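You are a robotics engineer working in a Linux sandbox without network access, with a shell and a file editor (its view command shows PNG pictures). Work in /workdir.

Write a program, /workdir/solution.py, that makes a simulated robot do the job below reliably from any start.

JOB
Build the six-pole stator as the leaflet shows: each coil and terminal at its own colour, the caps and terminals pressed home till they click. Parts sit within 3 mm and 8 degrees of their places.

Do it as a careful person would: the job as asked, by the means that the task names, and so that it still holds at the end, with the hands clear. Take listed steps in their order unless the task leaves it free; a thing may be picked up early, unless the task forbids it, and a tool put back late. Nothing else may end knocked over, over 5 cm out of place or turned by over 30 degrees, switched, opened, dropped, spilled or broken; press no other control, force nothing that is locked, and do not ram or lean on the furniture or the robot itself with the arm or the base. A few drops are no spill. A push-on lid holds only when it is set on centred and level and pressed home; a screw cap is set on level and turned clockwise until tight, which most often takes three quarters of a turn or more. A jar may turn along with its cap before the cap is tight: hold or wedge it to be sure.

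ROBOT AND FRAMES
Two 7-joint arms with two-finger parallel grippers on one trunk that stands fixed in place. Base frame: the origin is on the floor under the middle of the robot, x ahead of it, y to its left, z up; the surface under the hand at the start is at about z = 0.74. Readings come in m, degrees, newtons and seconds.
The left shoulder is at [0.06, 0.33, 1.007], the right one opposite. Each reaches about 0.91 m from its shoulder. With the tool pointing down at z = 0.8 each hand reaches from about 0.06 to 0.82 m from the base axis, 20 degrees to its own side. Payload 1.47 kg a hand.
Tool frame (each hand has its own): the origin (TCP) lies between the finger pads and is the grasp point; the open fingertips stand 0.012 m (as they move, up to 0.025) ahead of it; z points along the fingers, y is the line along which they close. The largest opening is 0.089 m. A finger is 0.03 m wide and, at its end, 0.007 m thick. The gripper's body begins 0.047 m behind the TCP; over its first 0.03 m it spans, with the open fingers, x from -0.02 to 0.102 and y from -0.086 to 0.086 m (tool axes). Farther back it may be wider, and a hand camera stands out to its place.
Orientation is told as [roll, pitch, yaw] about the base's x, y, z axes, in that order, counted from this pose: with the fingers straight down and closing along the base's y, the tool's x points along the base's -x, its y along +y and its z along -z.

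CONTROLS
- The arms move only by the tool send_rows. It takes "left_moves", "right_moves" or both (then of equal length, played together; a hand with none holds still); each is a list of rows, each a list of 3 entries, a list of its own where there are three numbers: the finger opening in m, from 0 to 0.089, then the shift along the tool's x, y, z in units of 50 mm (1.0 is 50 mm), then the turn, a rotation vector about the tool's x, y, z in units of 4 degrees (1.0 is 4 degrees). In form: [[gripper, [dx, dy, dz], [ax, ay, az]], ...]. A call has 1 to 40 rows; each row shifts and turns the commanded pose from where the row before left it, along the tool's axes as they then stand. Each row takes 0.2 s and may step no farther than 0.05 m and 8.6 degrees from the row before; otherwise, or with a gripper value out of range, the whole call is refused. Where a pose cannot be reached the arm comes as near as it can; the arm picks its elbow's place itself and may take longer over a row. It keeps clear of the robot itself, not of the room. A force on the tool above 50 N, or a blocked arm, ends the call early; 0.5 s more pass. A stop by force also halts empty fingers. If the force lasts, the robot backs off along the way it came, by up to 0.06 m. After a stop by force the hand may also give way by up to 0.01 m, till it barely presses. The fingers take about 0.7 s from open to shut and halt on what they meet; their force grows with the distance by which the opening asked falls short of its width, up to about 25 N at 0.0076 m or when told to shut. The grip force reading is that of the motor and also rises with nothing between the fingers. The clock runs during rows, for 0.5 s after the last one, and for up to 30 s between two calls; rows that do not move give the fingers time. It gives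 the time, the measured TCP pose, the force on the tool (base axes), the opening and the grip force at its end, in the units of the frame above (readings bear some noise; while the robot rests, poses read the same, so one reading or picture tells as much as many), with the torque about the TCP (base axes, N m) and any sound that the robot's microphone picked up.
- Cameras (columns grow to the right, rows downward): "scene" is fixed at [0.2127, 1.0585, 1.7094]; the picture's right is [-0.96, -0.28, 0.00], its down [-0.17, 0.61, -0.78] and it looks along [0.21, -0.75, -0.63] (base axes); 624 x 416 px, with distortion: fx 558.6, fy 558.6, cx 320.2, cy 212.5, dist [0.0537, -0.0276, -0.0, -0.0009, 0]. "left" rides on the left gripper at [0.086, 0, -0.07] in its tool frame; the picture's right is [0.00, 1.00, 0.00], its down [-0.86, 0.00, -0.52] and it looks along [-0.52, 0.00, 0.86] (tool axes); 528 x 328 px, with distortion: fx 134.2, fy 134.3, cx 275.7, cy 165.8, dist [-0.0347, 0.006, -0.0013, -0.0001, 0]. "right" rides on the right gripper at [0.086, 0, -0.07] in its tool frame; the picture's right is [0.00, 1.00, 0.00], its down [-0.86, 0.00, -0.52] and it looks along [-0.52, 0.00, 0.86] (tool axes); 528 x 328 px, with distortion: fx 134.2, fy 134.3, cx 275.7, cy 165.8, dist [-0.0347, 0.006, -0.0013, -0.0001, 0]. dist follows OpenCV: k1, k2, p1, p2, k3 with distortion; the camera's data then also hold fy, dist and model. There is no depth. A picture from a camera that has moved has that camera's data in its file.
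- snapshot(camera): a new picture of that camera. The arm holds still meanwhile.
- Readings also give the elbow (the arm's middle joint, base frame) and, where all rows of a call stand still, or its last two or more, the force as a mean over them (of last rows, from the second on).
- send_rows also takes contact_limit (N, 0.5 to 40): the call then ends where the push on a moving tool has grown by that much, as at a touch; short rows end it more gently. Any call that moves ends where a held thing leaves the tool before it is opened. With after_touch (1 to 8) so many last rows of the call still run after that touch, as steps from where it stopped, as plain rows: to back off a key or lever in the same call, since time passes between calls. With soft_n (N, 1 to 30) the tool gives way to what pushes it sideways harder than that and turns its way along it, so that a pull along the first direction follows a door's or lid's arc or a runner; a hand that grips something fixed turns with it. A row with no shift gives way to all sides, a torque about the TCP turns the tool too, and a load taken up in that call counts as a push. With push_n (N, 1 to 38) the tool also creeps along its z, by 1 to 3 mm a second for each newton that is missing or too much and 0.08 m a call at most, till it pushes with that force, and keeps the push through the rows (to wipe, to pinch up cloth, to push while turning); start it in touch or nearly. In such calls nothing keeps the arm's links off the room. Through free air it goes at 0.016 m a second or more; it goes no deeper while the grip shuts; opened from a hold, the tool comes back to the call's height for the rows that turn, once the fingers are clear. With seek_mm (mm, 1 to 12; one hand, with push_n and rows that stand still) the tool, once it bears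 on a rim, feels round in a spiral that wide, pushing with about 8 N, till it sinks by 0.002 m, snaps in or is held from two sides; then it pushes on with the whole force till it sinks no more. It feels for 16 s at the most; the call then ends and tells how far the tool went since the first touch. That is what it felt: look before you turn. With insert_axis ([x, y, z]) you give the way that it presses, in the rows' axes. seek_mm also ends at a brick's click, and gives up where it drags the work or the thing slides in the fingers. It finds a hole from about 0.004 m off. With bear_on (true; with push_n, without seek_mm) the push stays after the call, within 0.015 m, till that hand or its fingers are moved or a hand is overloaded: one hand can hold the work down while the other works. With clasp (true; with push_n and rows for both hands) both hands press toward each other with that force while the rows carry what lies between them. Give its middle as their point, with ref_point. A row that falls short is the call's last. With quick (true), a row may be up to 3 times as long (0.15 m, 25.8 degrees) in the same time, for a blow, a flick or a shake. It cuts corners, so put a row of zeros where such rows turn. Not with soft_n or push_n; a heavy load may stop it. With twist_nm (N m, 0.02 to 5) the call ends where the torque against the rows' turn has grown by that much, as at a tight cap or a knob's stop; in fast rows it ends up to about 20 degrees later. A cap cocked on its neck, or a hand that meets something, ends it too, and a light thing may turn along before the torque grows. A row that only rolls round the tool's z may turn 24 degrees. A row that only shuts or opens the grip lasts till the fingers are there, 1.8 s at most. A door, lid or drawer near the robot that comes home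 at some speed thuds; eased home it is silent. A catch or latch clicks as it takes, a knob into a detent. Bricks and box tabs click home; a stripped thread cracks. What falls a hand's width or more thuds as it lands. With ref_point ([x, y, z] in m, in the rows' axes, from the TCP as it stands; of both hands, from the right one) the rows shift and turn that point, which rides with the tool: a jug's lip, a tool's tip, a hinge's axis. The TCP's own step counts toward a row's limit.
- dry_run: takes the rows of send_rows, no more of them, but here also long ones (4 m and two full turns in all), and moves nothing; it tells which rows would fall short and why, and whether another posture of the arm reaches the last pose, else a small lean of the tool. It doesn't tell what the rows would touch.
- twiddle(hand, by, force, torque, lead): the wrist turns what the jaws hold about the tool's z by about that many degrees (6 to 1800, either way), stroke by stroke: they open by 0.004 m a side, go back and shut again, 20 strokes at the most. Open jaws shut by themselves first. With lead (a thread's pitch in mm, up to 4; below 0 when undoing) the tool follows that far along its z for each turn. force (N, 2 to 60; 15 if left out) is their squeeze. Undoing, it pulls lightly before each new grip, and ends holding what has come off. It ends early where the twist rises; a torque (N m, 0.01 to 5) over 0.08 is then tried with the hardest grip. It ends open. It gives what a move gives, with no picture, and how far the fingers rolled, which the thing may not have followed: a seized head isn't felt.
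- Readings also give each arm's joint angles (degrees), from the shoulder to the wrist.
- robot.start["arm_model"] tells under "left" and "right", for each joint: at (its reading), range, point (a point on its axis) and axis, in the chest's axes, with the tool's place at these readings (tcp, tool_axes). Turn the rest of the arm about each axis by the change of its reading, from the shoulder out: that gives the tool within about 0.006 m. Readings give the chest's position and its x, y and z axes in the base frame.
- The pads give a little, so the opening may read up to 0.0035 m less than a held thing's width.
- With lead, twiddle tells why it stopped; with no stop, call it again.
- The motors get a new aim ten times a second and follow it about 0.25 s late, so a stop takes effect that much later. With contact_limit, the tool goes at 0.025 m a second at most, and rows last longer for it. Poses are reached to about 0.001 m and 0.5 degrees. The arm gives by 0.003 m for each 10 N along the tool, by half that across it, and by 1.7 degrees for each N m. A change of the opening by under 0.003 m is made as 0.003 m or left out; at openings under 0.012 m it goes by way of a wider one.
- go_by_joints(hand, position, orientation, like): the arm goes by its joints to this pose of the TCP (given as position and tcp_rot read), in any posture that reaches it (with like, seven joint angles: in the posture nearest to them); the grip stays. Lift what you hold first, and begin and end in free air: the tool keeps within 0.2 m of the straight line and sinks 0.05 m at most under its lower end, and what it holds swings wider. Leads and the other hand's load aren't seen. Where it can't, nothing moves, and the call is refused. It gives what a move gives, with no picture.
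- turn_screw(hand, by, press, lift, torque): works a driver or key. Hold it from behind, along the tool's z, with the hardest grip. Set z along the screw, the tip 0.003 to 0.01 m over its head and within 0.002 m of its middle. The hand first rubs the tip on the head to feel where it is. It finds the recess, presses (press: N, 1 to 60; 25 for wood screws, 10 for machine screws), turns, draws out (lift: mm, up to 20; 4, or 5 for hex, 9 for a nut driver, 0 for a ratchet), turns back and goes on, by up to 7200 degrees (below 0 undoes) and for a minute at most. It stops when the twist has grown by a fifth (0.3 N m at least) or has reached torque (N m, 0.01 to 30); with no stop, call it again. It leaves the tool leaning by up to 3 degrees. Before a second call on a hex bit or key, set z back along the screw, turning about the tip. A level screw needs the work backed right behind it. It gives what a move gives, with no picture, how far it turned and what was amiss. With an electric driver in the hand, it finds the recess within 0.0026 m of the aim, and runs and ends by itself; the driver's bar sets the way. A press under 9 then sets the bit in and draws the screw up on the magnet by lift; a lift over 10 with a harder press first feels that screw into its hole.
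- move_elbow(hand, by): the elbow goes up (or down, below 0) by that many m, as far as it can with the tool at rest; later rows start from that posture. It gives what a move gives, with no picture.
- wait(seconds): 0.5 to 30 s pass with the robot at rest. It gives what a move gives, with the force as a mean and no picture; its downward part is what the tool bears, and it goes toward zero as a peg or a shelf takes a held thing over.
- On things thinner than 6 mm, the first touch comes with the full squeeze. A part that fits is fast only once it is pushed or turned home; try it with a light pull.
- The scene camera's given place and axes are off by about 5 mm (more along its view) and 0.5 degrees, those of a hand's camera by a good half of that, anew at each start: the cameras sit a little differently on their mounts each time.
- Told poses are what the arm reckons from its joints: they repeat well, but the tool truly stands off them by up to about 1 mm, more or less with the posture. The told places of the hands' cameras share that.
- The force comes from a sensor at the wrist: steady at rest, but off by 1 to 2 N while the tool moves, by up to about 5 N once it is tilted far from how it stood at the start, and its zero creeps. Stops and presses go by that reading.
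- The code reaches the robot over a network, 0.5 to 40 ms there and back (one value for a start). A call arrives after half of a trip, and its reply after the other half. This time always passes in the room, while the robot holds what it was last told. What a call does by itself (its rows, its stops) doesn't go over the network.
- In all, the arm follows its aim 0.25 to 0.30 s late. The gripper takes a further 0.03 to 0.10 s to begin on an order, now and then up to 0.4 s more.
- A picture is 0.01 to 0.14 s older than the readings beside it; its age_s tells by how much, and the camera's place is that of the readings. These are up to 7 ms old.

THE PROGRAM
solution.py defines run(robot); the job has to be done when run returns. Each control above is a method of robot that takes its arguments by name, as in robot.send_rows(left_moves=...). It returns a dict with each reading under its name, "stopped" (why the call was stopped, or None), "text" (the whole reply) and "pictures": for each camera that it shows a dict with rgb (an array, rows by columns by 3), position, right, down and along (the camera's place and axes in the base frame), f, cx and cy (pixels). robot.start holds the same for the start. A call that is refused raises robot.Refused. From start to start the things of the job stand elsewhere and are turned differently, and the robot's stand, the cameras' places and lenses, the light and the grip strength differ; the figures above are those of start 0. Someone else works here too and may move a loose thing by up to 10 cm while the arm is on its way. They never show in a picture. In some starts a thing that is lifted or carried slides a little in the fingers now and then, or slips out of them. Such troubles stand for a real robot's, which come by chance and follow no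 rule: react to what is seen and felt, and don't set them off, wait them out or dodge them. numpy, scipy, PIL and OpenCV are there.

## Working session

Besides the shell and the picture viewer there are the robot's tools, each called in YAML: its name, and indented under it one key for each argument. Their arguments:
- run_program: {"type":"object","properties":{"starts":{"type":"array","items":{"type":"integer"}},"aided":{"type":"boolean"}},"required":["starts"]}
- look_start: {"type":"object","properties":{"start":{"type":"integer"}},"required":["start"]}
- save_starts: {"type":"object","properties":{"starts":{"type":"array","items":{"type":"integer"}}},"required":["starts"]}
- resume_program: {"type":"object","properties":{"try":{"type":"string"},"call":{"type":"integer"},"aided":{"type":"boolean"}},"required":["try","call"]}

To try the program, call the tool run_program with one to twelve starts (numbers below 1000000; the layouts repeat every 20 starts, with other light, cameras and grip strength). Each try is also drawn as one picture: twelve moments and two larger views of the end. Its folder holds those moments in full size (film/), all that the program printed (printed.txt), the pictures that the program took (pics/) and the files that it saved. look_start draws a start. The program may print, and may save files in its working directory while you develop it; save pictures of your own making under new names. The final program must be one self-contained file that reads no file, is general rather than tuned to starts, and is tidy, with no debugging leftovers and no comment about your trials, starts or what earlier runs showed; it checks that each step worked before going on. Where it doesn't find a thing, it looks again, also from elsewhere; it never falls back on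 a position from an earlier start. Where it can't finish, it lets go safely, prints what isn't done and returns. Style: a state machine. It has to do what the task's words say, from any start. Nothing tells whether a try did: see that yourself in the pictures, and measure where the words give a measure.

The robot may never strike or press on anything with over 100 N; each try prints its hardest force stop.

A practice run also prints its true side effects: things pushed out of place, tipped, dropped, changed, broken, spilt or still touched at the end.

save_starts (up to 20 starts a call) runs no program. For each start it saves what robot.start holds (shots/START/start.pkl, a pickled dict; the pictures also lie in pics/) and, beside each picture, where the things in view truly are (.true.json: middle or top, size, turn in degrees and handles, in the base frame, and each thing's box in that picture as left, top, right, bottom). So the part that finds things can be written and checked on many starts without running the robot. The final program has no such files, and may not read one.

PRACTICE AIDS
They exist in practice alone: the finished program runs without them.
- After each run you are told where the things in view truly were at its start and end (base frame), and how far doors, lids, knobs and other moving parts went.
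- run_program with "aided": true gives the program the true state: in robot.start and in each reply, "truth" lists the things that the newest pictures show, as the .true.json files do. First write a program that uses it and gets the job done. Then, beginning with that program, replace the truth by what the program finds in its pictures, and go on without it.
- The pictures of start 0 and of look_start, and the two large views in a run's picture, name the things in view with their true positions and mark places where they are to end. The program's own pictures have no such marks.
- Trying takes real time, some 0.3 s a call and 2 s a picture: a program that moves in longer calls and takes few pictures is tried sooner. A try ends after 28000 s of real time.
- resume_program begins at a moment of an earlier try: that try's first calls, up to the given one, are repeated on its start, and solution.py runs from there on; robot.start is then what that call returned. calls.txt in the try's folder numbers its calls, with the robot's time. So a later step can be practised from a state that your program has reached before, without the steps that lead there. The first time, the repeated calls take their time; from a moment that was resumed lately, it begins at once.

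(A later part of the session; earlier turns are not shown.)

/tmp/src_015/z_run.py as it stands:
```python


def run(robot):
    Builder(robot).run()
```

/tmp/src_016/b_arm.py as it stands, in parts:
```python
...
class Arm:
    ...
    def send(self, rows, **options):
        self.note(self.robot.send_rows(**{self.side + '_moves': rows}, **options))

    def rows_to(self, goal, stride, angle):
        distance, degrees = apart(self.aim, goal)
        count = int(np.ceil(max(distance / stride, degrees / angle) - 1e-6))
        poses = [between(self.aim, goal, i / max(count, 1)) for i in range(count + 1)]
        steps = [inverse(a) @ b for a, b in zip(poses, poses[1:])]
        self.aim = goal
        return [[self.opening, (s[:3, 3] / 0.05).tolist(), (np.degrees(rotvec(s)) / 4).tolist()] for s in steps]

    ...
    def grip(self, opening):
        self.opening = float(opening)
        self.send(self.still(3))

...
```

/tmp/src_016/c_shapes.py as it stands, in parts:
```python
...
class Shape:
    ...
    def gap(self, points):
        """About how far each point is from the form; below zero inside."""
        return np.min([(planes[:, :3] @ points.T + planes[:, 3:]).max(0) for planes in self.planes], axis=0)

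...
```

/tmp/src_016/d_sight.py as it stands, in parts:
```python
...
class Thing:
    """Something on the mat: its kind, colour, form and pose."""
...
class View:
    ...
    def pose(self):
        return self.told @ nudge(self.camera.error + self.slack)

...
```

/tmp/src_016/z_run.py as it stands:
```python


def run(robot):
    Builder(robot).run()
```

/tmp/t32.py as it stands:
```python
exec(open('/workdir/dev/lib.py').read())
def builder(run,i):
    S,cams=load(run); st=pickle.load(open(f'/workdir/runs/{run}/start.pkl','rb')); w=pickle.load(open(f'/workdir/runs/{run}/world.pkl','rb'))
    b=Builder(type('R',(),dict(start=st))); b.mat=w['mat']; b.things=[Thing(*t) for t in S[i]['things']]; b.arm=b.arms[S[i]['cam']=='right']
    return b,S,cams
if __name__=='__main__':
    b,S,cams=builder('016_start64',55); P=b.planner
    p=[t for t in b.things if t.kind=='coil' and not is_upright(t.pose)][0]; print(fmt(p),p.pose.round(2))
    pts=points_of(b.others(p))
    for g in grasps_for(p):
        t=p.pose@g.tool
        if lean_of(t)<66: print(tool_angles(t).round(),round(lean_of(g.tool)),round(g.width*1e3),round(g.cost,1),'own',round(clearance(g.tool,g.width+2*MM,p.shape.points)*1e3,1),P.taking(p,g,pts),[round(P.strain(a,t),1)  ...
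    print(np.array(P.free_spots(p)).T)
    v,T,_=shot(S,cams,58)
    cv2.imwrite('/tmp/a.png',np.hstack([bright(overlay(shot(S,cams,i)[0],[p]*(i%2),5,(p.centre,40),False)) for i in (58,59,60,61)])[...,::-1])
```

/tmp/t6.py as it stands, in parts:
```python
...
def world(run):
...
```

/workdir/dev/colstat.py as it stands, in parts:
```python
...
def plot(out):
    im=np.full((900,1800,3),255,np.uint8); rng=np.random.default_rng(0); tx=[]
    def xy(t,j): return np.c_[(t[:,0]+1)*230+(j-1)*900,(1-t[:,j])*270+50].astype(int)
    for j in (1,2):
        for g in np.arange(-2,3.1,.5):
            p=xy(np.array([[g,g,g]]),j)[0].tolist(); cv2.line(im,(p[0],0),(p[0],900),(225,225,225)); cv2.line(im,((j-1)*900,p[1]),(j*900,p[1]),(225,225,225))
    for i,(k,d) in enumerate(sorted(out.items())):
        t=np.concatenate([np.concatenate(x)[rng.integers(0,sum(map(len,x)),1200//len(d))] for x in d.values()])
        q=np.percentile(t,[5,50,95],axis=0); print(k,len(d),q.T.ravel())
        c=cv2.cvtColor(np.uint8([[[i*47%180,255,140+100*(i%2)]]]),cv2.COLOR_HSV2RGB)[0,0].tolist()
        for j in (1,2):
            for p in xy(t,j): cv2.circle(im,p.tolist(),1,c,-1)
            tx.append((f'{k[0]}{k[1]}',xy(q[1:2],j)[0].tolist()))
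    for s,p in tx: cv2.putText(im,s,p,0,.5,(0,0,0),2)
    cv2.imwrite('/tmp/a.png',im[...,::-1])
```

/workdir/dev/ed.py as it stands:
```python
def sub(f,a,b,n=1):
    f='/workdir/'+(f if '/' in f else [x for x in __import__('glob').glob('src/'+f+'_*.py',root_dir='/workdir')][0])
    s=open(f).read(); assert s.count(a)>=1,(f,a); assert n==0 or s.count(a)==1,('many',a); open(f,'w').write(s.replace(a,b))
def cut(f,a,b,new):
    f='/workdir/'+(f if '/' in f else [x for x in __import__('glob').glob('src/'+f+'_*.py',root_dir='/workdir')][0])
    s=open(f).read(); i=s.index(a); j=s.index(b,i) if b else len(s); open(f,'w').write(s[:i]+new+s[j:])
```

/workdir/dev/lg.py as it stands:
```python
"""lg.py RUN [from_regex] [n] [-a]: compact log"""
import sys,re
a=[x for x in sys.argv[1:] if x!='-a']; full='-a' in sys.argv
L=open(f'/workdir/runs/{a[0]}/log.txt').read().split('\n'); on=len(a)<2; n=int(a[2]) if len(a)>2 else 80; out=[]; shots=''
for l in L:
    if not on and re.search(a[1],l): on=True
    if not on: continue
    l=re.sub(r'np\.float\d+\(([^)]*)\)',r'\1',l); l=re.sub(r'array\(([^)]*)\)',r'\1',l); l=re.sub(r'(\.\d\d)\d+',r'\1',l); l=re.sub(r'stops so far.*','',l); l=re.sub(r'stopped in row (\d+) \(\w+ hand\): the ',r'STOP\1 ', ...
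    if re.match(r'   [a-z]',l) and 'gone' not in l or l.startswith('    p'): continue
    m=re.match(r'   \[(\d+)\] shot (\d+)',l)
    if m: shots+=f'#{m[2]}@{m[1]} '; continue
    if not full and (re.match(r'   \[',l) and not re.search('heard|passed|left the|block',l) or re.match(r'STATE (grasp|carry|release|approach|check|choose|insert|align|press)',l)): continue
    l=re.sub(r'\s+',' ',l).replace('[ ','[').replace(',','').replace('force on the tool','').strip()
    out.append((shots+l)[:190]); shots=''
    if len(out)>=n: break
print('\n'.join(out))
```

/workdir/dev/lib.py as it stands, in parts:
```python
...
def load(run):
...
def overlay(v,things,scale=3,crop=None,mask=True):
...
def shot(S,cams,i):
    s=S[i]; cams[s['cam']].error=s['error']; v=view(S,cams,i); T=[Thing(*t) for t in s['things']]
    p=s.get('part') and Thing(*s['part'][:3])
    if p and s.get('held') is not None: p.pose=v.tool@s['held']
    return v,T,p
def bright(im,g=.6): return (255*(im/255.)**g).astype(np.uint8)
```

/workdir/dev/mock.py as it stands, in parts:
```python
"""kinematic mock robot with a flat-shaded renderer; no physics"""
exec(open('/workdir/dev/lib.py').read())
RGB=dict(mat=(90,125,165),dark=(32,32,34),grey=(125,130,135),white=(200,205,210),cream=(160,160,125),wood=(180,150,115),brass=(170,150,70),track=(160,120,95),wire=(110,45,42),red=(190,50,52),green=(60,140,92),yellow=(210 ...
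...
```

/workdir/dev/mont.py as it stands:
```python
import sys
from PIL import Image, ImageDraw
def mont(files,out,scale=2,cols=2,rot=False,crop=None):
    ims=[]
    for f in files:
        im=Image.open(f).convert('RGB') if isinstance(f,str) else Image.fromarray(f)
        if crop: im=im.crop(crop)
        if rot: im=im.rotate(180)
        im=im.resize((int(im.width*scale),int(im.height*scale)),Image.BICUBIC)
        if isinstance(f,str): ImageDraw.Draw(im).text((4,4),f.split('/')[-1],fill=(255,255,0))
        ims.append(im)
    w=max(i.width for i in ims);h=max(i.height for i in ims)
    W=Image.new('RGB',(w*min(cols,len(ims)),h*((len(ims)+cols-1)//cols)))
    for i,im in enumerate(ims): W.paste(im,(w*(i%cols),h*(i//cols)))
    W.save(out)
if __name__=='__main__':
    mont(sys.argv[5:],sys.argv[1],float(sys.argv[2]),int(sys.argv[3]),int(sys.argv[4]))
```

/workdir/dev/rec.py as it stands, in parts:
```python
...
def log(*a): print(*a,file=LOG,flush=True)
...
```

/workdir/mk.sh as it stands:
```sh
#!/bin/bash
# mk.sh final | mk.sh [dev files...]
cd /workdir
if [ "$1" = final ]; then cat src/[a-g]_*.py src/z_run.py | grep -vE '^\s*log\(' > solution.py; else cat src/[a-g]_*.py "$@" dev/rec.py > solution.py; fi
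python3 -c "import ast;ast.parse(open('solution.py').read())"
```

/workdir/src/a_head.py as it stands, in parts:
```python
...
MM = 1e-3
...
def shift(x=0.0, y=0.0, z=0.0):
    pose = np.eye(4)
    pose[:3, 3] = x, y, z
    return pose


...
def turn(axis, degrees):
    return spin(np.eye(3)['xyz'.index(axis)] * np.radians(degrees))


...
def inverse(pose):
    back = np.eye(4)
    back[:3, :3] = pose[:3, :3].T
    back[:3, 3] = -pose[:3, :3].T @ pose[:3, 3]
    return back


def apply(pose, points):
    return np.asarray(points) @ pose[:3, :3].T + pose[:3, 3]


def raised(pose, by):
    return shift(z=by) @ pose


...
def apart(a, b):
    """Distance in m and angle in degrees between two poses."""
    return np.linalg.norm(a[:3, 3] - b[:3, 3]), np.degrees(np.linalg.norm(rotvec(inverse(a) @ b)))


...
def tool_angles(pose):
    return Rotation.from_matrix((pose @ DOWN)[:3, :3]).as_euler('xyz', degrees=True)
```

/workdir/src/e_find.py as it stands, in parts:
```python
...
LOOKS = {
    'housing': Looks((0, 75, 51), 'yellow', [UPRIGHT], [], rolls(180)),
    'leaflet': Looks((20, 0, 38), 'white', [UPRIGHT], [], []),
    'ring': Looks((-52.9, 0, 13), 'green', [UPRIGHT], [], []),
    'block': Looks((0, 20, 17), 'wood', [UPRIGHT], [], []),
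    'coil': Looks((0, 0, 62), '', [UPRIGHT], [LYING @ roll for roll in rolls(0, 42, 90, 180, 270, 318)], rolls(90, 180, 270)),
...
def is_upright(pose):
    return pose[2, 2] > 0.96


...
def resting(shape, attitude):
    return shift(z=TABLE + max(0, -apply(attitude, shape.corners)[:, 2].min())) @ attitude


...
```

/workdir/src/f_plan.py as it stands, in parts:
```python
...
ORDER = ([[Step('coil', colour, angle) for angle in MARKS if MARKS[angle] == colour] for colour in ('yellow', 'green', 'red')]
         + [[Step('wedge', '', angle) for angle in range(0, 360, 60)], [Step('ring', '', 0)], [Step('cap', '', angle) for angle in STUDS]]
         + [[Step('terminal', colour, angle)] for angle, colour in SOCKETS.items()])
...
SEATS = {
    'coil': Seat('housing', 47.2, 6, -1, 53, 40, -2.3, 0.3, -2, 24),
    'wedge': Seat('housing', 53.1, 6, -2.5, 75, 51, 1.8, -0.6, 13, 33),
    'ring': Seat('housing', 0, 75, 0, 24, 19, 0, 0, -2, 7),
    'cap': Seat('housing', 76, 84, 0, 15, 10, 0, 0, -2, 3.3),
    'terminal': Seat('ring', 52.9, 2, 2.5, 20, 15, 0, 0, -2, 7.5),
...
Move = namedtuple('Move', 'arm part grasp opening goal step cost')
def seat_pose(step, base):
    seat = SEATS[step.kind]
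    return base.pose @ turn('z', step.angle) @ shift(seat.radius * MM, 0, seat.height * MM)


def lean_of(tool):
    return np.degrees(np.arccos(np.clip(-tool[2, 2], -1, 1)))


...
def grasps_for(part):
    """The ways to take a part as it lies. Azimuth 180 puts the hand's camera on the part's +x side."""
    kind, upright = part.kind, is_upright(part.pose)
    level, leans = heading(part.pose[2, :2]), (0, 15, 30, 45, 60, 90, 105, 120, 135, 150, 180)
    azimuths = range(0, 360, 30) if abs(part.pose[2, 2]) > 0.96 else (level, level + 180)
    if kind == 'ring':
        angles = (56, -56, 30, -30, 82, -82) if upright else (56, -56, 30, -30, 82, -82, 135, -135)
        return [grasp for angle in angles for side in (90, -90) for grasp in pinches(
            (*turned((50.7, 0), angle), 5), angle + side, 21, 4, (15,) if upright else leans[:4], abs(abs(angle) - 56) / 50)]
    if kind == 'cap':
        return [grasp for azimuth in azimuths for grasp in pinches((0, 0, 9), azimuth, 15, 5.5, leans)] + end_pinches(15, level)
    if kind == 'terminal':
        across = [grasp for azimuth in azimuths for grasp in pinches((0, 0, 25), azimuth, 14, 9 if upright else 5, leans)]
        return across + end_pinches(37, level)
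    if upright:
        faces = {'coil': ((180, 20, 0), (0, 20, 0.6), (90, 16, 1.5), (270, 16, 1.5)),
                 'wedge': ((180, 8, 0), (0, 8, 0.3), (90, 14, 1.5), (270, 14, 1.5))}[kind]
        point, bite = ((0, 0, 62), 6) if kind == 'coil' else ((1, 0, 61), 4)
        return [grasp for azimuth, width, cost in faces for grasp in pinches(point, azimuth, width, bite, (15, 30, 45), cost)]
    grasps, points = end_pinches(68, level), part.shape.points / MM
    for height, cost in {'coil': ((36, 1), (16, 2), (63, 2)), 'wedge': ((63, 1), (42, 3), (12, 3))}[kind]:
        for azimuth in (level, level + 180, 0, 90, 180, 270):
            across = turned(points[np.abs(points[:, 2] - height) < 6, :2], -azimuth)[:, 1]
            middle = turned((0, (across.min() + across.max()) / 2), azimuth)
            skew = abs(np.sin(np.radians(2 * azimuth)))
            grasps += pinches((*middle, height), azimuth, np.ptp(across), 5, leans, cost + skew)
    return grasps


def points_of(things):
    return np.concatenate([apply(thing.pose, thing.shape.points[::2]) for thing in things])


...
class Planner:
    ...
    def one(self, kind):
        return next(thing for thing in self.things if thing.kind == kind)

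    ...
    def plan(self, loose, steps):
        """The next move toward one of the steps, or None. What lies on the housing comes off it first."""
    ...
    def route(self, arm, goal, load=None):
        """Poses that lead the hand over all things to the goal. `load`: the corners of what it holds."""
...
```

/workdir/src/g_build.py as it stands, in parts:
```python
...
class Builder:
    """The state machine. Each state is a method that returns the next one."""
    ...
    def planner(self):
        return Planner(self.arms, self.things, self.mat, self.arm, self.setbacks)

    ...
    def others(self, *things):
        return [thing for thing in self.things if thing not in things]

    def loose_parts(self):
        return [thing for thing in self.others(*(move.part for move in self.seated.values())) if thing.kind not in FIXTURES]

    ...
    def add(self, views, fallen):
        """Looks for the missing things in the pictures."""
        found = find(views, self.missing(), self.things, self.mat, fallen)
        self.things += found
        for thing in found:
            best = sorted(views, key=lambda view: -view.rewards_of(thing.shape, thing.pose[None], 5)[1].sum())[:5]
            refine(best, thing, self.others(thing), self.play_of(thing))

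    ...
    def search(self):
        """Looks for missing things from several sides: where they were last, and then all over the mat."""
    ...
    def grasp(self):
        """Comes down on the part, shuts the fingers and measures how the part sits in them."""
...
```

```bash
cd /workdir; python3 - <<'E'
exec(open('/workdir/dev/ed.py').read())
sub('f',"'coil': ((36, 1), (16, 2), (63, 2))","'coil': ((30, 1), (42, 1.5), (16, 2), (63, 4))")
E
cat > /tmp/t35.py <<'E'
exec(open('/tmp/t32.py').read().split("if __name__")[0])
def chain(b,steps,verbose=True,most=6):
    out=[]; t0=time.time()
    for k in range(most):
        m=b.planner.plan(b.loose_parts(),steps)
        if m is None: out.append('NONE'); break
        a=tool_angles(m.part.pose@m.grasp.tool); g=m.goal@m.grasp.tool
        out.append(f"{m.part.kind[:2]}{m.arm.side[0].upper()} w{m.grasp.width*1e3:.0f} z{apply(m.grasp.tool,(0,0,.02))[2]*1e3:.0f} {lean_of(m.part.pose@m.grasp.tool):.0f}>{lean_of(g):.0f} {'SEAT' if m.step else 'up' if is_upright(m.goal) else 'ly'} c{m.cost:.1f}")
        if m.step: break
        m.part.pose=m.goal; b.arm=m.arm
    return ' | '.join(out)+f'  ({time.time()-t0:.0f}s)'
def prep(run,i):
    b,S,cams=builder(run,i); h=b.one('housing')
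    for steps in ORDER:
        for s in steps:
            if s.kind=='terminal' and np.linalg.norm((b.one('ring').centre-h.centre)[:2])>0.03: continue
            for t in b.things:
                if t.kind==s.kind and apart(t.pose,seat_pose(s,b.one(SEATS[s.kind].base)))[0]<0.006: b.seated[s]=Move(None,t,None,None,None,s,0)
    return b
if __name__=='__main__':
    b=prep('016_start64',55); print(chain(b,[s for s in ORDER[2] if s not in b.seated]))
    b=prep('016_start79',44); b.things=[t for t in b.things if not(t.colour=='green' and is_upright(t.pose) and t.kind=='coil')]; print(chain(b,ORDER[1]))
    rng=np.random.default_rng(1)
    for kind,colour,n in (('coil','yellow',0),('wedge','',3)):
      for trial in range(14):
        run=['016_start64','016_start67','016_start68','016_start70','016_start71','016_start79'][trial%6]
        w=pickle.load(open(f'/workdir/runs/{run}/world.pkl','rb')); st=pickle.load(open(f'/workdir/runs/{run}/start.pkl','rb'))
        b=Builder(type('R',(),dict(start=st))); b.things=[Thing(*t) for t in w['things']]; b.mat=w['mat']; b.arm=b.arms[0]; h=b.one('housing')
        for steps in ORDER[:n]:
            for s in steps:
                p=[t for t in b.loose_parts() if (t.kind,t.colour)==(s.kind,s.colour)][0]; p.pose=seat_pose(s,h); b.seated[s]=Move(None,p,None,None,None,s,0)
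        p=[t for t in b.things if (t.kind,t.colour)==(kind,colour)][0]; c=p.centre
        for q in b.others(p):
            if (q.kind,q.colour)==(kind,colour): q.colour='other'
        pts=points_of(b.others(p))
        while True:
            k=rng.integers(len(LOOKS[kind].fallen)); pos=c[:2]+(h.centre-c)[:2]*rng.uniform(0,.7)+rng.normal(size=2)*.03
            p.pose=shift(*pos)@turn('z',rng.uniform(0,360))@resting(p.shape,LOOKS[kind].fallen[k])
            if p.shape.gap(apply(inverse(p.pose),pts)).min()>0 and np.linalg.norm((p.centre-h.centre)[:2])>0.09: break
        print(kind,k,'gap',round(p.shape.gap(apply(inverse(p.pose),pts)).min()*1e3),chain(b,ORDER[n]),flush=True)
E
python3 /tmp/t35.py
```

```text
coL w20 z62 0>0 SEAT c0.0  (0s)
coL w68 z34 0>2 ly c15.9 | coL w37 z30 45>45 up c6.9 | coL w20 z62 0>0 SEAT c0.0  (5s)
coil 3 gap 9 coL w68 z34 0>0 ly c16.1 | coL w34 z30 45>45 up c6.6 | coL w20 z62 0>0 SEAT c0.0  (8s)
coil 0 gap 27 coL w34 z30 30>60 up c6.9 | coL w20 z62 0>0 SEAT c0.0  (1s)
coil 5 gap 24 coL w42 z29 60>30 up c6.3 | coL w20 z62 0>0 SEAT c0.0  (1s)
coil 1 gap 17 coL w42 z29 60>30 up c6.3 | coL w20 z62 0>0 SEAT c0.0  (1s)
coil 5 gap 0 coL w42 z30 30>30 ly c18.5 | coL w42 z30 45>45 up c8.4 | coL w20 z62 0>0 SEAT c0.0  (5s)
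coil 1 gap 19 coL w68 z34 0>0 ly c17.4 | coL w42 z29 45>45 up c8.4 | coL w20 z62 0>0 SEAT c0.0  (6s)
coil 4 gap 10 coL w37 z53 0>0 ly c16.9 | coL w37 z30 45>45 up c6.6 | coL w20 z62 0>0 SEAT c0.0  (7s)
coil 4 gap 13 coL w37 z21 30>30 ly c15.2 | coL w37 z25 60>30 up c5.8 | coL w20 z62 0>0 SEAT c0.0  (5s)
coil 4 gap 21 coL w37 z21 30>30 ly c17.8 | coL w37 z21 30>60 up c8.4 | coL w20 z62 0>0 SEAT c0.0  (5s)
coil 2 gap 16 coL w37 z30 45>45 up c5.8 | coL w20 z62 0>0 SEAT c0.0  (1s)
coil 4 gap 9 coL w37 z30 0>0 ly c16.0 | coL w37 z30 45>45 up c6.5 | coL w20 z62 0>0 SEAT c0.0  (5s)
coil 5 gap 12 coL w42 z30 45>45 up c7.6 | coL w20 z62 0>0 SEAT c0.0  (1s)
coil 4 gap 2 coL w37 z19 0>0 ly c16.4 | coL w37 z30 45>45 up c6.6 | coL w20 z62 0>0 SEAT c0.0  (7s)
coil 1 gap 19 coL w42 z30 30>60 up c9.4 | coL w20 z62 0>0 SEAT c0.0  (1s)
wedge 2 gap 32 weL w68 z34 0>0 ly c18.3 | weL w24 z35 45>45 up c9.3 | weL w8 z62 0>0 SEAT c0.0  (3s)
wedge 0 gap 3 weL w68 z34 0>0 ly c17.2 | weL w27 z38 60>30 up c7.6 | weL w8 z62 0>0 SEAT c0.0  (3s)
wedge 0 gap 25 weL w68 z34 0>0 ly c17.2 | weL w27 z35 45>45 up c8.2 | weL w8 z62 0>0 SEAT c0.0  (2s)
wedge 1 gap 8 weL w68 z34 0>0 ly c19.9 | weL w16 z56 45>45 up c9.3 | weL w8 z62 0>0 SEAT c0.0  (3s)
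wedge 2 gap 19 weL w68 z34 0>0 ly c18.5 | weL w24 z35 45>45 up c8.9 | weL w8 z62 0>0 SEAT c0.0  (3s)
wedge 1 gap 26 weL w68 z34 0>0 ly c16.9 | weL w16 z56 45>45 up c7.9 | weL w8 z62 0>0 SEAT c0.0  (2s)
wedge 0 gap 37 weL w68 z34 0>0 ly c17.4 | weL w27 z38 60>30 up c7.8 | weL w8 z62 0>0 SEAT c0.0  (3s)
wedge 0 gap 54 weR w27 z33 30>60 up c11.0 | weR w8 z62 0>0 SEAT c0.0  (1s)
wedge 0 gap 34 weL w68 z34 0>0 ly c17.2 | weL w27 z35 45>45 up c8.2 | weL w8 z62 0>0 SEAT c0.0  (3s)
wedge 1 gap 25 weL w68 z34 0>0 ly c21.0 | weL w24 z33 30>60 up c10.0 | weL w8 z62 0>0 SEAT c0.0  (3s)
wedge 2 gap 5 weL w68 z34 0>0 ly c17.2 | weL w15 z59 60>30 up c6.5 | weL w8 z62 0>0 SEAT c0.0  (3s)
wedge 1 gap 11 weR w16 z59 60>30 up c8.5 | weR w8 z62 0>0 SEAT c0.6  (1s)
wedge 1 gap 14 weL w68 z34 0>0 ly c19.2 | weL w24 z35 45>45 up c9.7 | weL w8 z62 0>0 SEAT c0.0  (3s)
wedge 0 gap 13 weR w27 z38 60>30 up c8.7 | weR w8 z62 0>0 SEAT c0.0  (1s)
```

```bash
cd /workdir; cat > dev/p_drop.py <<'E'

# ---- dev: forced drops
DROP_P=dict(coil=0.5,wedge=0.4,ring=0.8,cap=0.4,terminal=0.4); DROP_RANGE=(0.15,1.0)
def prepare(b):
    rng=np.random.default_rng(int(abs(b.arms[0].pose[0,3])*1e5)+int(abs(b.cameras[b.arms[0]].focal[0])*100)); done=set(); plain=b.carry; search=b.search
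    def carry():
        m=b.move; arm=b.arm
        if m.step and m.step not in done and not b.tries['search']:
            done.add(m.step)
            if rng.random()<DROP_P[m.part.kind]:
                hover=raised(m.goal@inverse(b.held),SEATS[m.part.kind].hover*MM)
                path=b.planner.route(arm,hover,apply(b.held,m.part.shape.corners))[:-1]
                rows=[r for g in path for r in arm.rows_to(g,0.035,7.5)]
                k=min(len(rows)-1,3+int((len(rows)-3)*rng.uniform(*DROP_RANGE)))
                rows=[list(r) for r in rows[:k+2]]
                for r in rows[k:]: r[0]=min(0.089,arm.width+0.025)
                rows+=[[rows[-1][0],[0,0,0],[0,0,0]]]*3
                for f in range(0,len(rows),40): arm.send(rows[f:f+40])
                arm.aim=arm.pose; arm.grip(0); log('FORCED DROP',m.part,(arm.pose@b.held)[:3,3]*1e3-b.one('housing').pose[:3,3]*1e3)
                return b.dropped
        return plain()
    def search2():
        return b.finish if b.tries['search']>=5 else search()
    search2.__name__='search'; b.carry=carry; b.search=search2
E
cat dev/sm.py | head -40; ./mk.sh dev/p_drop.py
```

```text
import re,sys,glob
for d in sorted(sum((glob.glob(f'/workdir/runs/{a}*') for a in sys.argv[1:]),[])):
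    L=open(d+'/log.txt').read().split('\n'); out=[]; cur=''
    for l in L:
        l=re.sub(r'np\.float\d+\(([^)]*)\)',r'\1',l)
        if l.startswith('  plan'):
            out.append(cur); w=l.split(); k=[x for x in w if x in('coil','wedge','ring','cap','terminal')][0]; cur=k[:2]+('L' if 'left' in l else 'R')+('>' if 'None' in l else '')
        elif l.startswith('  NONE'): cur+=' NONE'
        elif l.startswith('  SLID'): cur+=' SLID'
        elif l.startswith('  peck'): cur+=' p%.0f'%float(l.strip(']').split()[-1])
        elif l.startswith('  press') and l.split()[-1]!='0': cur+=' P'+l.split()[1]
        elif l.startswith('STATE') and l.split()[1] not in('survey','choose','approach','grasp','carry','align','insert','release','check','press','set_down','finish','note_seated','inspect'): cur+=' '+l.split()[1][:4].upper()
        elif 'go_b' in l: cur+=' j'
        elif 'Traceback' in l: cur+=' CRASH'
        elif 'REFUSED' in l: cur+=' REF'
        elif 'pop' in l: cur+=' POP'
        elif 'thud' in l: cur+=' thud'
    out.append(cur); print(d.split('/')[-1],re.sub(r'( SEAR( j)*){3,}',' SEAR*',' | '.join(out)).replace('p-0','p0')[:1200])
```

run_program:
  starts: [100,102,105,109]
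  aided: true

```text
start 100: the program ran to its end; ended at 955 s after 421 calls; force stops 0; side effects: none; picture: runs/017_start100/film.png
truly, at the start (base frame, m): yellow-topped pole coil middle [0.427, -0.053, 0.774], turned 85.0 degrees; green-topped pole coil middle [0.719, 0.137, 0.774], turned -173.0 degrees; red-topped pole coil middle [0.403, 0.274, 0.774], turned 95.0 degrees; yellow-topped pole coil middle [0.701, 0.015, 0.774], turned -52.0 degrees; green-topped pole coil middle [0.504, 0.197, 0.774], turned 56.0 degrees; red-topped pole coil middle [0.588, 0.221, 0.774], turned 140.0 degrees; cream pole wedge middle [0.538, 0.092, 0.774], turned -48.0 degrees; cream pole wedge middle [0.46, 0.144, 0.774], turned -84.0 degrees; cream pole wedge middle [0.574, 0.357, 0.774], turned 156.0 degrees; cream pole wedge middle [0.711, 0.348, 0.774], turned -133.0 degrees; cream pole wedge middle [0.689, 0.457, 0.774], turned 60.0 degrees; cream pole wedge middle [0.593, 0.291, 0.774], turned -4.0 degrees; black connection ring middle [0.645, -0.268, 0.747], turned 73.0 degrees; white push cap middle [0.636, -0.468, 0.747], turned -4.0 degrees; white push cap middle [0.568, -0.482, 0.747], turned -177.0 degrees; white push cap middle [0.73, -0.458, 0.747], turned -121.0 degrees
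truly, at the end (base frame, m): yellow-topped pole coil middle [0.57, 0.018, 0.78], turned 91.0 degrees; green-topped pole coil middle [0.612, -0.055, 0.78], turned -30.0 degrees; red-topped pole coil middle [0.403, 0.274, 0.774], turned 95.0 degrees; yellow-topped pole coil middle [0.57, -0.079, 0.78], turned -90.0 degrees; green-topped pole coil middle [0.508, 0.003, 0.825], turned 135.0 degrees; red-topped pole coil middle [0.588, 0.221, 0.774], turned 140.0 degrees; cream pole wedge middle [0.423, 0.04, 0.774], turned 0.0 degrees; cream pole wedge middle [0.46, 0.144, 0.774], turned -84.0 degrees; cream pole wedge middle [0.574, 0.357, 0.774], turned 156.0 degrees; cream pole wedge middle [0.711, 0.348, 0.774], turned -133.0 degrees; cream pole wedge middle [0.689, 0.457, 0.774], turned 60.0 degrees; cream pole wedge middle [0.593, 0.291, 0.774], turned -4.0 degrees; black connection ring middle [0.645, -0.268, 0.747], turned 73.0 degrees; white push cap middle [0.636, -0.468, 0.747], turned -4.0 degrees; white push cap middle [0.568, -0.482, 0.747], turned -177.0 degrees; white push cap middle [0.73, -0.458, 0.747], turned -121.0 degrees
Not done: green coil at 150 degrees, red coil at 30 degrees, red coil at 210 degrees, wedge at 0 degrees, wedge at 60 degrees, wedge at 120 degrees, wedge at 180 degrees, wedge at 240 degrees, wedge at 300 degrees, ring at 0 degrees, cap at 0 degrees, cap at 112 degrees, cap at -112 degrees, red terminal at 210 degrees, green terminal at 180 degrees, yellow terminal at 150 degrees

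start 102: the program ran to its end; ended at 744 s after 334 calls; force stops 0; side effects: none; picture: runs/017_start102/film.png
truly, at the start (base frame, m): yellow-topped pole coil middle [0.319, 0.053, 0.774], turned -13.0 degrees; green-topped pole coil middle [0.387, 0.12, 0.774], turned 178.0 degrees; red-topped pole coil middle [0.369, 0.4, 0.774], turned 4.0 degrees; yellow-topped pole coil middle [0.425, 0.192, 0.774], turned 157.0 degrees; green-topped pole coil middle [0.342, 0.203, 0.774], turned 89.0 degrees; red-topped pole coil middle [0.429, 0.296, 0.774], turned -97.0 degrees; cream pole wedge middle [0.325, -0.007, 0.774], turned 133.0 degrees; cream pole wedge middle [0.573, 0.188, 0.774], turned -88.0 degrees; cream pole wedge middle [0.608, -0.195, 0.774], turned -54.0 degrees; cream pole wedge middle [0.31, 0.308, 0.774], turned -40.0 degrees; cream pole wedge middle [0.556, 0.125, 0.774], turned 143.0 degrees; cream pole wedge middle [0.494, 0.237, 0.774], turned 76.0 degrees; black connection ring middle [0.482, -0.223, 0.747], turned -75.0 degrees; white push cap middle [0.428, -0.349, 0.747], turned -171.0 degrees; white push cap middle [0.573, -0.37, 0.747], turned -73.0 degrees; white push cap middle [0.632, -0.251, 0.747], turned 171.0 degrees
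truly, at the end (base frame, m): yellow-topped pole coil middle [0.325, 0.061, 0.757], turned 179.0 degrees; green-topped pole coil middle [0.387, 0.12, 0.774], turned 178.0 degrees; red-topped pole coil middle [0.369, 0.4, 0.774], turned 4.0 degrees; yellow-topped pole coil middle [0.47, 0.018, 0.78], turned 90.0 degrees; red-topped pole coil middle [0.429, 0.296, 0.774], turned -97.0 degrees; cream pole wedge middle [0.374, -0.049, 0.748], turned 27.0 degrees; cream pole wedge middle [0.573, 0.188, 0.774], turned -88.0 degrees; cream pole wedge middle [0.608, -0.195, 0.774], turned -54.0 degrees; cream pole wedge middle [0.556, 0.125, 0.774], turned 143.0 degrees; cream pole wedge middle [0.494, 0.237, 0.774], turned 76.0 degrees; black connection ring middle [0.482, -0.223, 0.747], turned -75.0 degrees; white push cap middle [0.428, -0.349, 0.747], turned -171.0 degrees; white push cap middle [0.573, -0.37, 0.747], turned -73.0 degrees; white push cap middle [0.632, -0.251, 0.747], turned 171.0 degrees; yellow phase terminal middle [0.29, -0.303, 0.747], turned -82.0 degrees; green phase terminal middle [0.29, -0.089, 0.747], turned 129.0 degrees
Not done: yellow coil at 270 degrees, green coil at 150 degrees, green coil at 330 degrees, red coil at 30 degrees, red coil at 210 degrees, wedge at 0 degrees, wedge at 60 degrees, wedge at 120 degrees, wedge at 180 degrees, wedge at 240 degrees, wedge at 300 degrees, ring at 0 degrees, cap at 0 degrees, cap at 112 degrees, cap at -112 degrees, red terminal at 210 degrees, green terminal at 180 degrees, yellow terminal at 150 degrees

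start 105: the program ran to its end; ended at 2269 s after 1144 calls; force stops 0; side effects: none; picture: runs/017_start105/film.png
truly, at the start (base frame, m): yellow-topped pole coil middle [0.375, 0.177, 0.774], turned 175.0 degrees; green-topped pole coil middle [0.438, 0.263, 0.774], turned -2.0 degrees; red-topped pole coil middle [0.49, 0.321, 0.774], turned -177.0 degrees; yellow-topped pole coil middle [0.341, 0.099, 0.774], turned 0.0 degrees; green-topped pole coil middle [0.293, 0.293, 0.774], turned 7.0 degrees; red-topped pole coil middle [0.555, 0.328, 0.774], turned 147.0 degrees; cream pole wedge middle [0.583, 0.043, 0.774], turned -30.0 degrees; cream pole wedge middle [0.534, 0.157, 0.774], turned -163.0 degrees; cream pole wedge middle [0.289, -0.006, 0.774], turned -27.0 degrees; cream pole wedge middle [0.306, 0.445, 0.774], turned -65.0 degrees; cream pole wedge middle [0.372, 0.242, 0.774], turned -85.0 degrees; cream pole wedge middle [0.596, 0.125, 0.774], turned -67.0 degrees; black connection ring middle [0.52, -0.213, 0.747], turned -85.0 degrees; white push cap middle [0.408, -0.127, 0.747], turned -33.0 degrees; white push cap middle [0.395, -0.327, 0.747], turned -106.0 degrees; yellow phase terminal middle [0.289, -0.171, 0.747], turned 78.0 degrees
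truly, at the end (base frame, m): yellow-topped pole coil middle [0.47, -0.029, 0.78], turned -90.0 degrees; green-topped pole coil middle [0.428, 0.045, 0.78], turned 150.0 degrees; red-topped pole coil middle [0.512, 0.044, 0.78], turned 30.0 degrees; yellow-topped pole coil middle [0.47, 0.069, 0.78], turned 90.0 degrees; green-topped pole coil middle [0.512, -0.004, 0.78], turned -30.0 degrees; red-topped pole coil middle [0.428, -0.004, 0.78], turned -151.0 degrees; cream pole wedge middle [0.445, 0.065, 0.78], turned 119.0 degrees; cream pole wedge middle [0.521, 0.02, 0.78], turned -1.0 degrees; cream pole wedge middle [0.417, 0.02, 0.78], turned -180.0 degrees; cream pole wedge middle [0.443, -0.025, 0.78], turned -120.0 degrees; cream pole wedge middle [0.497, -0.024, 0.78], turned -60.0 degrees; cream pole wedge middle [0.496, 0.065, 0.78], turned 60.0 degrees; black connection ring middle [0.481, 0.02, 0.821], turned -90.0 degrees; white push cap middle [0.546, 0.02, 0.831], turned -27.0 degrees; yellow phase terminal middle [0.289, -0.171, 0.747], turned 78.0 degrees; green phase terminal middle [0.32, -0.018, 0.747], turned 31.0 degrees
Not done: cap at -112 degrees, red terminal at 210 degrees, green terminal at 180 degrees, yellow terminal at 150 degrees

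start 109: the program ran to its end; ended at 1720 s after 873 calls; force stops 0; side effects: none; picture: runs/017_start109/film.png
truly, at the start (base frame, m): yellow-topped pole coil middle [0.246, 0.137, 0.774], turned 135.0 degrees; green-topped pole coil middle [0.369, 0.235, 0.774], turned 54.0 degrees; red-topped pole coil middle [0.339, 0.375, 0.774], turned 174.0 degrees; yellow-topped pole coil middle [0.388, 0.164, 0.774], turned 51.0 degrees; green-topped pole coil middle [0.31, 0.311, 0.774], turned -119.0 degrees; red-topped pole coil middle [0.489, 0.236, 0.774], turned -3.0 degrees; cream pole wedge middle [0.617, -0.076, 0.774], turned -178.0 degrees; cream pole wedge middle [0.301, 0.124, 0.774], turned -96.0 degrees; cream pole wedge middle [0.282, -0.012, 0.774], turned -95.0 degrees; cream pole wedge middle [0.501, 0.172, 0.774], turned -112.0 degrees; cream pole wedge middle [0.256, 0.427, 0.774], turned 131.0 degrees; cream pole wedge middle [0.48, 0.481, 0.774], turned 81.0 degrees; black connection ring middle [0.481, -0.182, 0.747], turned -90.0 degrees; white push cap middle [0.294, -0.333, 0.747], turned -77.0 degrees; white push cap middle [0.319, -0.3, 0.747], turned 12.0 degrees; white push cap middle [0.478, -0.34, 0.747], turned 34.0 degrees
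truly, at the end (base frame, m): yellow-topped pole coil middle [0.42, 0.068, 0.78], turned 90.0 degrees; green-topped pole coil middle [0.378, 0.044, 0.78], turned 150.0 degrees; red-topped pole coil middle [0.378, -0.004, 0.78], turned -150.0 degrees; yellow-topped pole coil middle [0.42, -0.028, 0.78], turned -90.0 degrees; green-topped pole coil middle [0.461, -0.004, 0.78], turned -29.0 degrees; red-topped pole coil middle [0.462, 0.044, 0.78], turned 30.0 degrees; cream pole wedge middle [0.446, -0.025, 0.78], turned -61.0 degrees; cream pole wedge middle [0.447, 0.065, 0.78], turned 60.0 degrees; cream pole wedge middle [0.472, 0.02, 0.78], turned 1.0 degrees; cream pole wedge middle [0.394, 0.065, 0.78], turned 120.0 degrees; cream pole wedge middle [0.368, 0.02, 0.78], turned 180.0 degrees; cream pole wedge middle [0.394, -0.025, 0.78], turned -120.0 degrees; black connection ring middle [0.43, 0.02, 0.821], turned -90.0 degrees; white push cap middle [0.392, 0.091, 0.831], turned 36.0 degrees; white push cap middle [0.496, 0.02, 0.831], turned 1.0 degrees; white push cap middle [0.409, 0.028, 0.749], turned -136.0 degrees
Not done: cap at -112 degrees, red terminal at 210 degrees, green terminal at 180 degrees, yellow terminal at 150 degrees
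```

```bash
cd /workdir; sed -i "s/elif l.startswith('  SLID'): cur+=' SLID'/elif l.startswith('FORCED'): cur+=' F'+re.sub(r'[ ]+',',',l[l.index('[')+1:-1].strip()).replace('.,',',')/; s/\[:1200\]/[:1800]/" dev/sm.py; python3 dev/sm.py 017; python3 dev/lg.py 017_start102 'FORCED' 400 | grep -v '^guess\|^refined\|^peck\|^press\|base\|^check\|^missing' | cut -c1-170 | head -40
```

```text
017_start100  | coR p0 | coL> DROP SEAR j | coL> j | coL> | coL p-1 | coL thud F-23.5,158.8,107.6 DROP SEAR | coL p0 | coL> | coL> | coL F-58.6,30.9,106.7 DROP SEAR j SEAR j | coR> SEAR | coL> SEAR | weL> DROP SEAR j | weL> NONE SEAR
017_start102  j j | coR F-139.6,79.1,106.8 DROP SEAR | coR p0 | coR> thud DROP SEAR | coR> | coL> LET_ SEAR j | coL> | coR> LET_ SEAR j | coR> | coL> LET_ SEAR j | coL> | coR> LET_ SEAR | coL> LET_ SEAR
017_start105  j j | coR p5 | coL p0 | coL thud F-0.6,168,107. DROP SEAR | coL p2 | coL> | coL thud F-73.1,52.2,106.6 DROP SEAR | coL> j thud DROP SEAR | coL> | coL> j | coL p0 | coL thud F71.6,224.4,107.1 DROP SEAR | coL p2 | coL> | coL thud F-3.8,168.2,107.2 DROP SEAR | coL p0 | weL F53.3,-0.1,106.5 DROP SEAR | weL> | weL> | weL> LET_ SEAR j | weL> | weL> | weL> | weL> | weL> | weL> | weL> | weL> | weL> | weL> | weL> | weL p13 | weL p13 | weL F-32,55.4,107. DROP SEAR | weL> j | weL j p14 | weL F-53,0.3,106.7 DROP SEAR | weL> | weL> | weL> | weL> | weL | weL p13 | weL p14 | weL> | weL> | weL thud F-21.4,70.8,107.7 DROP SEAR | weL> j LET_ SEAR | weL> | weL p14 | riR SEAR | riR p15 p14 p0 | caR p0 P12 | caR thud F-54.1,70.2,114.8 DROP SEAR | caR p1 P22 | teR> NONE SEAR | caR LET_ SEAR | caR LET_ SEAR NONE SEAR NONE SEAR NONE SEAR
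017_start109  j j | coL thud F-15.3,-11.5,107.7 DROP SEAR j | coL> | coL p0 | coL> | coL> j | coL j p-1 | coL p0 | coL p-1 | coL DROP SEAR | coL p-1 | coL thud F-66.4,200.5,106.7 DROP SEAR j j | coL> | coL> | coL p-1 | weL DROP SEAR | weL p13 | weL p13 | weL p13 | weL j p13 | weL thud F-0.7,123.3,107.6 DROP SEAR | weL p14 | weL p13 | riL F28.8,-120.3,106.8 DROP SEAR | riR> | riR p0 | caR p0 P30 | caR F-12.4,-16,115.5 DROP SEAR | caR SEAR | caR j p0 P12 | caR SEAR | caR> j SEAR j j | caR j SEAR j | caR SEAR j j | caR SEAR | caR j SEAR j
FORCED DROP yellow coil [-139.6 79.1 106.8]
STATE dropped ('yellow coil' 90)
STATE search ('yellow coil' 90)
#22@77 #23@80 #24@82 #25@85 gone wedge 323.3 -5.7 -0.0 yaw 133.0 tilt 0.0 -0.46 1129.43
gone red terminal 344.4 -53.5 7.0 yaw 103.7 tilt 90.0 -0.94 358.36
found yellow coil 317.5 32.8 17.0 yaw 71.6 tilt 90.0 0.63
found wedge 359.8 -17.5 8.8 yaw 116.3 tilt 90.0 0.82
found red terminal 307.8 -63.7 7.0 yaw 105.1 tilt 90.0 0.68
plan yellow coil 426.6 192.8 0.0 yaw 157.3 tilt 0.0 right Step(kind='coil' colour='yellow' angle=90) cost 1.1 pick [0. 0. -22.7] goal [469.4 18. 746. ] [0. 0. -90.]
#26@88 #27@90 refined [(0.92 0.73) (0.74 0.58) (0.75 0.58) (0.41 0.29)]
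seen yellow coil 426.2 192.4 0.0 yaw 156.8 tilt 0.0 0.73 (0.60 1906.44) [0.5 0.5]
#28@95 held 0.87 (0.74 1547.90) ([0.  0.5 -0.1] [0.1 0.3 0. ])
STATE note_seated ('yellow coil' 90)
plan yellow coil 313.5 34.2 16.9 yaw 75.4 tilt 90.4 right None cost 5.8 pick [0.8 45.4 -104.1] goal [322.7 38.7 740. ] [-0. -45. 30.]
#31@113 #32@115 refined [(0.97 0.8) (0.43 0.32) (0.73 0.57) (0.32 0.24)]
seen yellow coil 313.9 33.7 19.9 yaw 75.2 tilt 93.4 0.79 (0.56 2574.34) [3.1 3.4]
#33@121 held 0.74 (0.64 2386.04) ([0.7 0.4 -0.2] [-0.5 -0.3 0.5])
[124] send r t269 n3 [310.5 33.2 939.9] [-0.8 -44.6 30.5] F [0.5 -0.7 -0.8] w 0.0 STOP3 held thing left the tool; heard: thud
STATE dropped ('yellow coil' None)
STATE search ('yellow coil' None)
#34@127 #35@130 #36@133 #37@136 guess yellow coil 339.5 46.5 17.0 yaw -152.2 tilt 90.0 0.60
found yellow coil 339.5 46.5 17.0 yaw -152.2 tilt 90.0 0.60
plan yellow coil 340.0 47.7 16.9 yaw -151.7 tilt 90.2 right None cost 18.8 pick [0.2 0. 118.3] goal [323.5 26. 757. ] [0. 0.6 180. ]
#38@139 #39@141 refined [(0.86 0.7) (0.26 0.12) (0.8 0.61) (0.32 0.25)]
seen yellow coil 339.7 47.8 16.4 yaw -151.6 tilt 89.7 0.69 (0.56 3627.13) [0.6 0.7]
#40@146 held 0.63 (0.62 3452.59) ([0.6 0.7 0.3] [-0.6 0.7 0.1])
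STATE set_down ('yellow coil' None)
plan yellow coil 323.3 26.2 17.0 yaw -90.0 tilt 90.0 left None cost 9.8 pick [0. -30. -90.] goal [322. 58.6 740. ] [0. 60. 180.]
#41@160 #42@162 refined [(0.94 0.8) (0.4 0.36) (0.74 0.61) (0.45 0.39)]
seen yellow coil 324.5 27.2 17.6 yaw -89.9 tilt 90.2 0.79 (0.47 3051.23) [1.7 0.3]
STATE let_be ('yellow coil' None)
STATE search ('yellow coil' None)
#43@170 #44@173 #45@176 #46@182 guess yellow coil 325.3 26.6 17.0 yaw -91.5 tilt 90.0 0.58
found yellow coil 325.3 26.6 17.0 yaw -91.5 tilt 90.0 0.58
plan yellow coil 324.7 27.3 16.4 yaw -89.6 tilt 89.7 left None cost 19.7 pick [-0.3 0. -179.6] goal [323.5 26. 757. ] [0. 0.7 180. ]
#47@185 #48@187 refined [(0.87 0.72) (0.23 0.15) (0.77 0.62) (0.33 0.27)]
seen yellow coil 324.2 27.0 16.9 yaw -89.7 tilt 90.4 0.71 (0.49 3523.77) [0.8 0.9]
#49@192 held 0.56 (0.41 3293.62) ([-1.2 1.1 -0.4] [0.  -0.5 -0.6])
STATE set_down ('yellow coil' None)
plan yellow coil 323.6 25.1 17.0 yaw -90.0 tilt 90.0 right None cost 10.2 pick [0. -30. -90.] goal [322.7 58.7 740. ] [0. 60. -150.]
```

```bash
cd /workdir; python3 dev/lg.py 017_start102 '\[116\]' 12 -a | cut -c1-200; python3 dev/lg.py 017_start102 '\[163\]' 8 -a | cut -c1-200; grep -B4 'STATE let_be' runs/017_start102/log.txt | grep send | cut -c1-170 | tail -9
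```

```text
[116] send r t255 n3 [300.3 -28.5 790.5] [-1.8 48.5 -106.0] F [-0.1 -0.1 -0.8] w 50.4
[117] send r t256 n2 [299.4 -28.8 789.3] [-1.9 48.5 -106.0] F [-0.2 -0.2 -0.8] w 50.4
[118] send r t258 n7 [303.6 -10.1 772.7] [-1.9 48.5 -106.0] F [-0.4 -0.1 -0.7] w 50.4
[119] send r t259 n2 [303.4 -10.1 770.7] [-1.8 48.5 -105.9] F [-0.2 -0.2 -0.7] w 50.4
[120] send r t260 n3 [303.8 -10.2 770.9] [-1.7 48.6 -105.9] F [1.0 -0.6 -0.4] w 37.2
#33@121 held 0.74 (0.64 2386.04) ([0.7 0.4 -0.2] [-0.5 -0.3 0.5])
[122] send r t262 n4 [303.2 -10.3 790.7] [-1.8 48.5 -105.9] F [-0.3 0.1 -3.0] w 37.2
STATE carry ('yellow coil' None)
[123] send r t268 n29 [310.2 33.1 897.9] [-0.8 -44.6 30.5] F [0.1 -0.7 -3.1] w 37.2
[124] send r t269 n3 [310.5 33.2 939.9] [-0.8 -44.6 30.5] F [0.5 -0.7 -0.8] w 0.0 STOP3 held thing left the tool; heard: thud
STATE dropped ('yellow coil' None)
[125] send r t270 n4 [310.2 33.2 970. ] [-0.8 -44.7 30.5] F [0.2 -0.4 -0.9] w 0.0
[163] send l t355 n3 [322.7 66.1 796.7] [-0.1 -29.7 -89.9] F [-0.5 0.3 -0.1] w 50.8
[164] send l t356 n2 [323. 66.2 795.9] [0.8 -30.3 -90.4] F [-0.6 0.0 0.0] w 50.8
[165] send l t357 n7 [323.4 60.7 788.5] [0.6 -29.5 -90.0] F [-0.3 -1.3 2.5] w 50.8 STOP5  changed
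STATE let_be ('yellow coil' None)
[166] send l t358 n3 [323.1 61.2 788.8] [0.8 -29.6 -90.3] F [-2.1 -1.4 3.7] w 54.8
[167] send l t360 n5 [323.3 81.6 822.9] [0.6 -30.5 -90.4] F [-0.6 -0.2 -0.1] w 54.8
STATE search ('yellow coil' None)
[168] send l t368 n39 [322.7 61.8 920.6] [-0.4 -0.1 22.7] F [-0.4 0.2 -0.3] w 88.8
   [257] send l t562 n3 [322.8  67.  797.1] [0.1, -30.4, -90.3] F [-0.7, 0.4, 0.2] w 50.4 
   [258] send l t563 n2 [321.8  66.8 797. ] [0.2, -30.3, -90.3] F [-0.7, 0.3, -0.1] w 50.4 
   [259] send l t564 n7 [322.2  62.  789.8] [0.7, -29.7, -90.3] F [-1.0, 0.1, 1.3] w 50.4 stopped in row 4 (left hand): the force on the tool changed 
   [303] send r t672 n3 [323.1  66.7 796.7] [0.1, -29.7, -90.5] F [0.7, -0.1, 0.4] w 50.4 
   [304] send r t673 n2 [324.4  66.2 795.6] [-0.5, -29.8, -90.7] F [0.4, -0.2, 0.4] w 50.4 
   [305] send r t675 n7 [325.   61.5 788.2] [-0.5, -29.2, -90.6] F [0.5, -0.3, 0.9] w 50.4 stopped in row 5 (right hand): the force on the tool changed
   [328] send l t732 n3 [324.1  67.5 796. ] [0.9, -29.7, -90.8] F [0.2, 0.0, 0.6] w 51.6 
   [329] send l t733 n2 [324.2  66.3 795.7] [1.6, -30.0, -91.7] F [0.0, -0.1, 0.5] w 51.6 
   [330] send l t734 n7 [323.8  61.9 788.3] [1.3, -29.3, -91.3] F [-0.9, -0.5, 2.2] w 51.6 stopped in row 5 (left hand): the force on the tool changed 
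```

```bash
cd /workdir; cat > /tmp/v.py <<'E'
"""v.py RUN i j k [-s scale] [-r radius]: overlays"""
exec(open('/workdir/dev/lib.py').read())
a=sys.argv[1:]; opt=lambda k,d:(float(a[a.index(k)+1]) if k in a else d)
S,cams=load(a[0]); idx=[int(x) for x in itertools.takewhile(str.isdigit,a[1:])]; ims=[]; sc=int(opt('-s',3)); r=int(opt('-r',80))
for i in idx:
    v,T,p=shot(S,cams,i); T=[t for t in T if p is None or np.linalg.norm(t.centre-p.centre)>1e-4]
    c=np.array([opt('-x',0),opt('-y',0),opt('-z',780)])*MM if '-x' in a else p.centre
    show=[] if '-n' in a else [t for t in T if t.kind!='leaflet' and np.linalg.norm(t.centre-c)<0.15]+([p] if '-p' not in a else [])
    ims.append(bright(overlay(v,show,sc,(c,r),False),.75))
n=int(opt('-c',4))
while len(ims)%n and len(ims)>n: ims.append(ims[0]*0)
cv2.imwrite('/tmp/a.png',np.vstack([np.hstack(ims[k:k+n]) for k in range(0,len(ims),n)])[...,::-1])
E
python3 /tmp/v.py 017_start102 32 33 41 42 -r 80 -s 3
```

```text
(no output)
```

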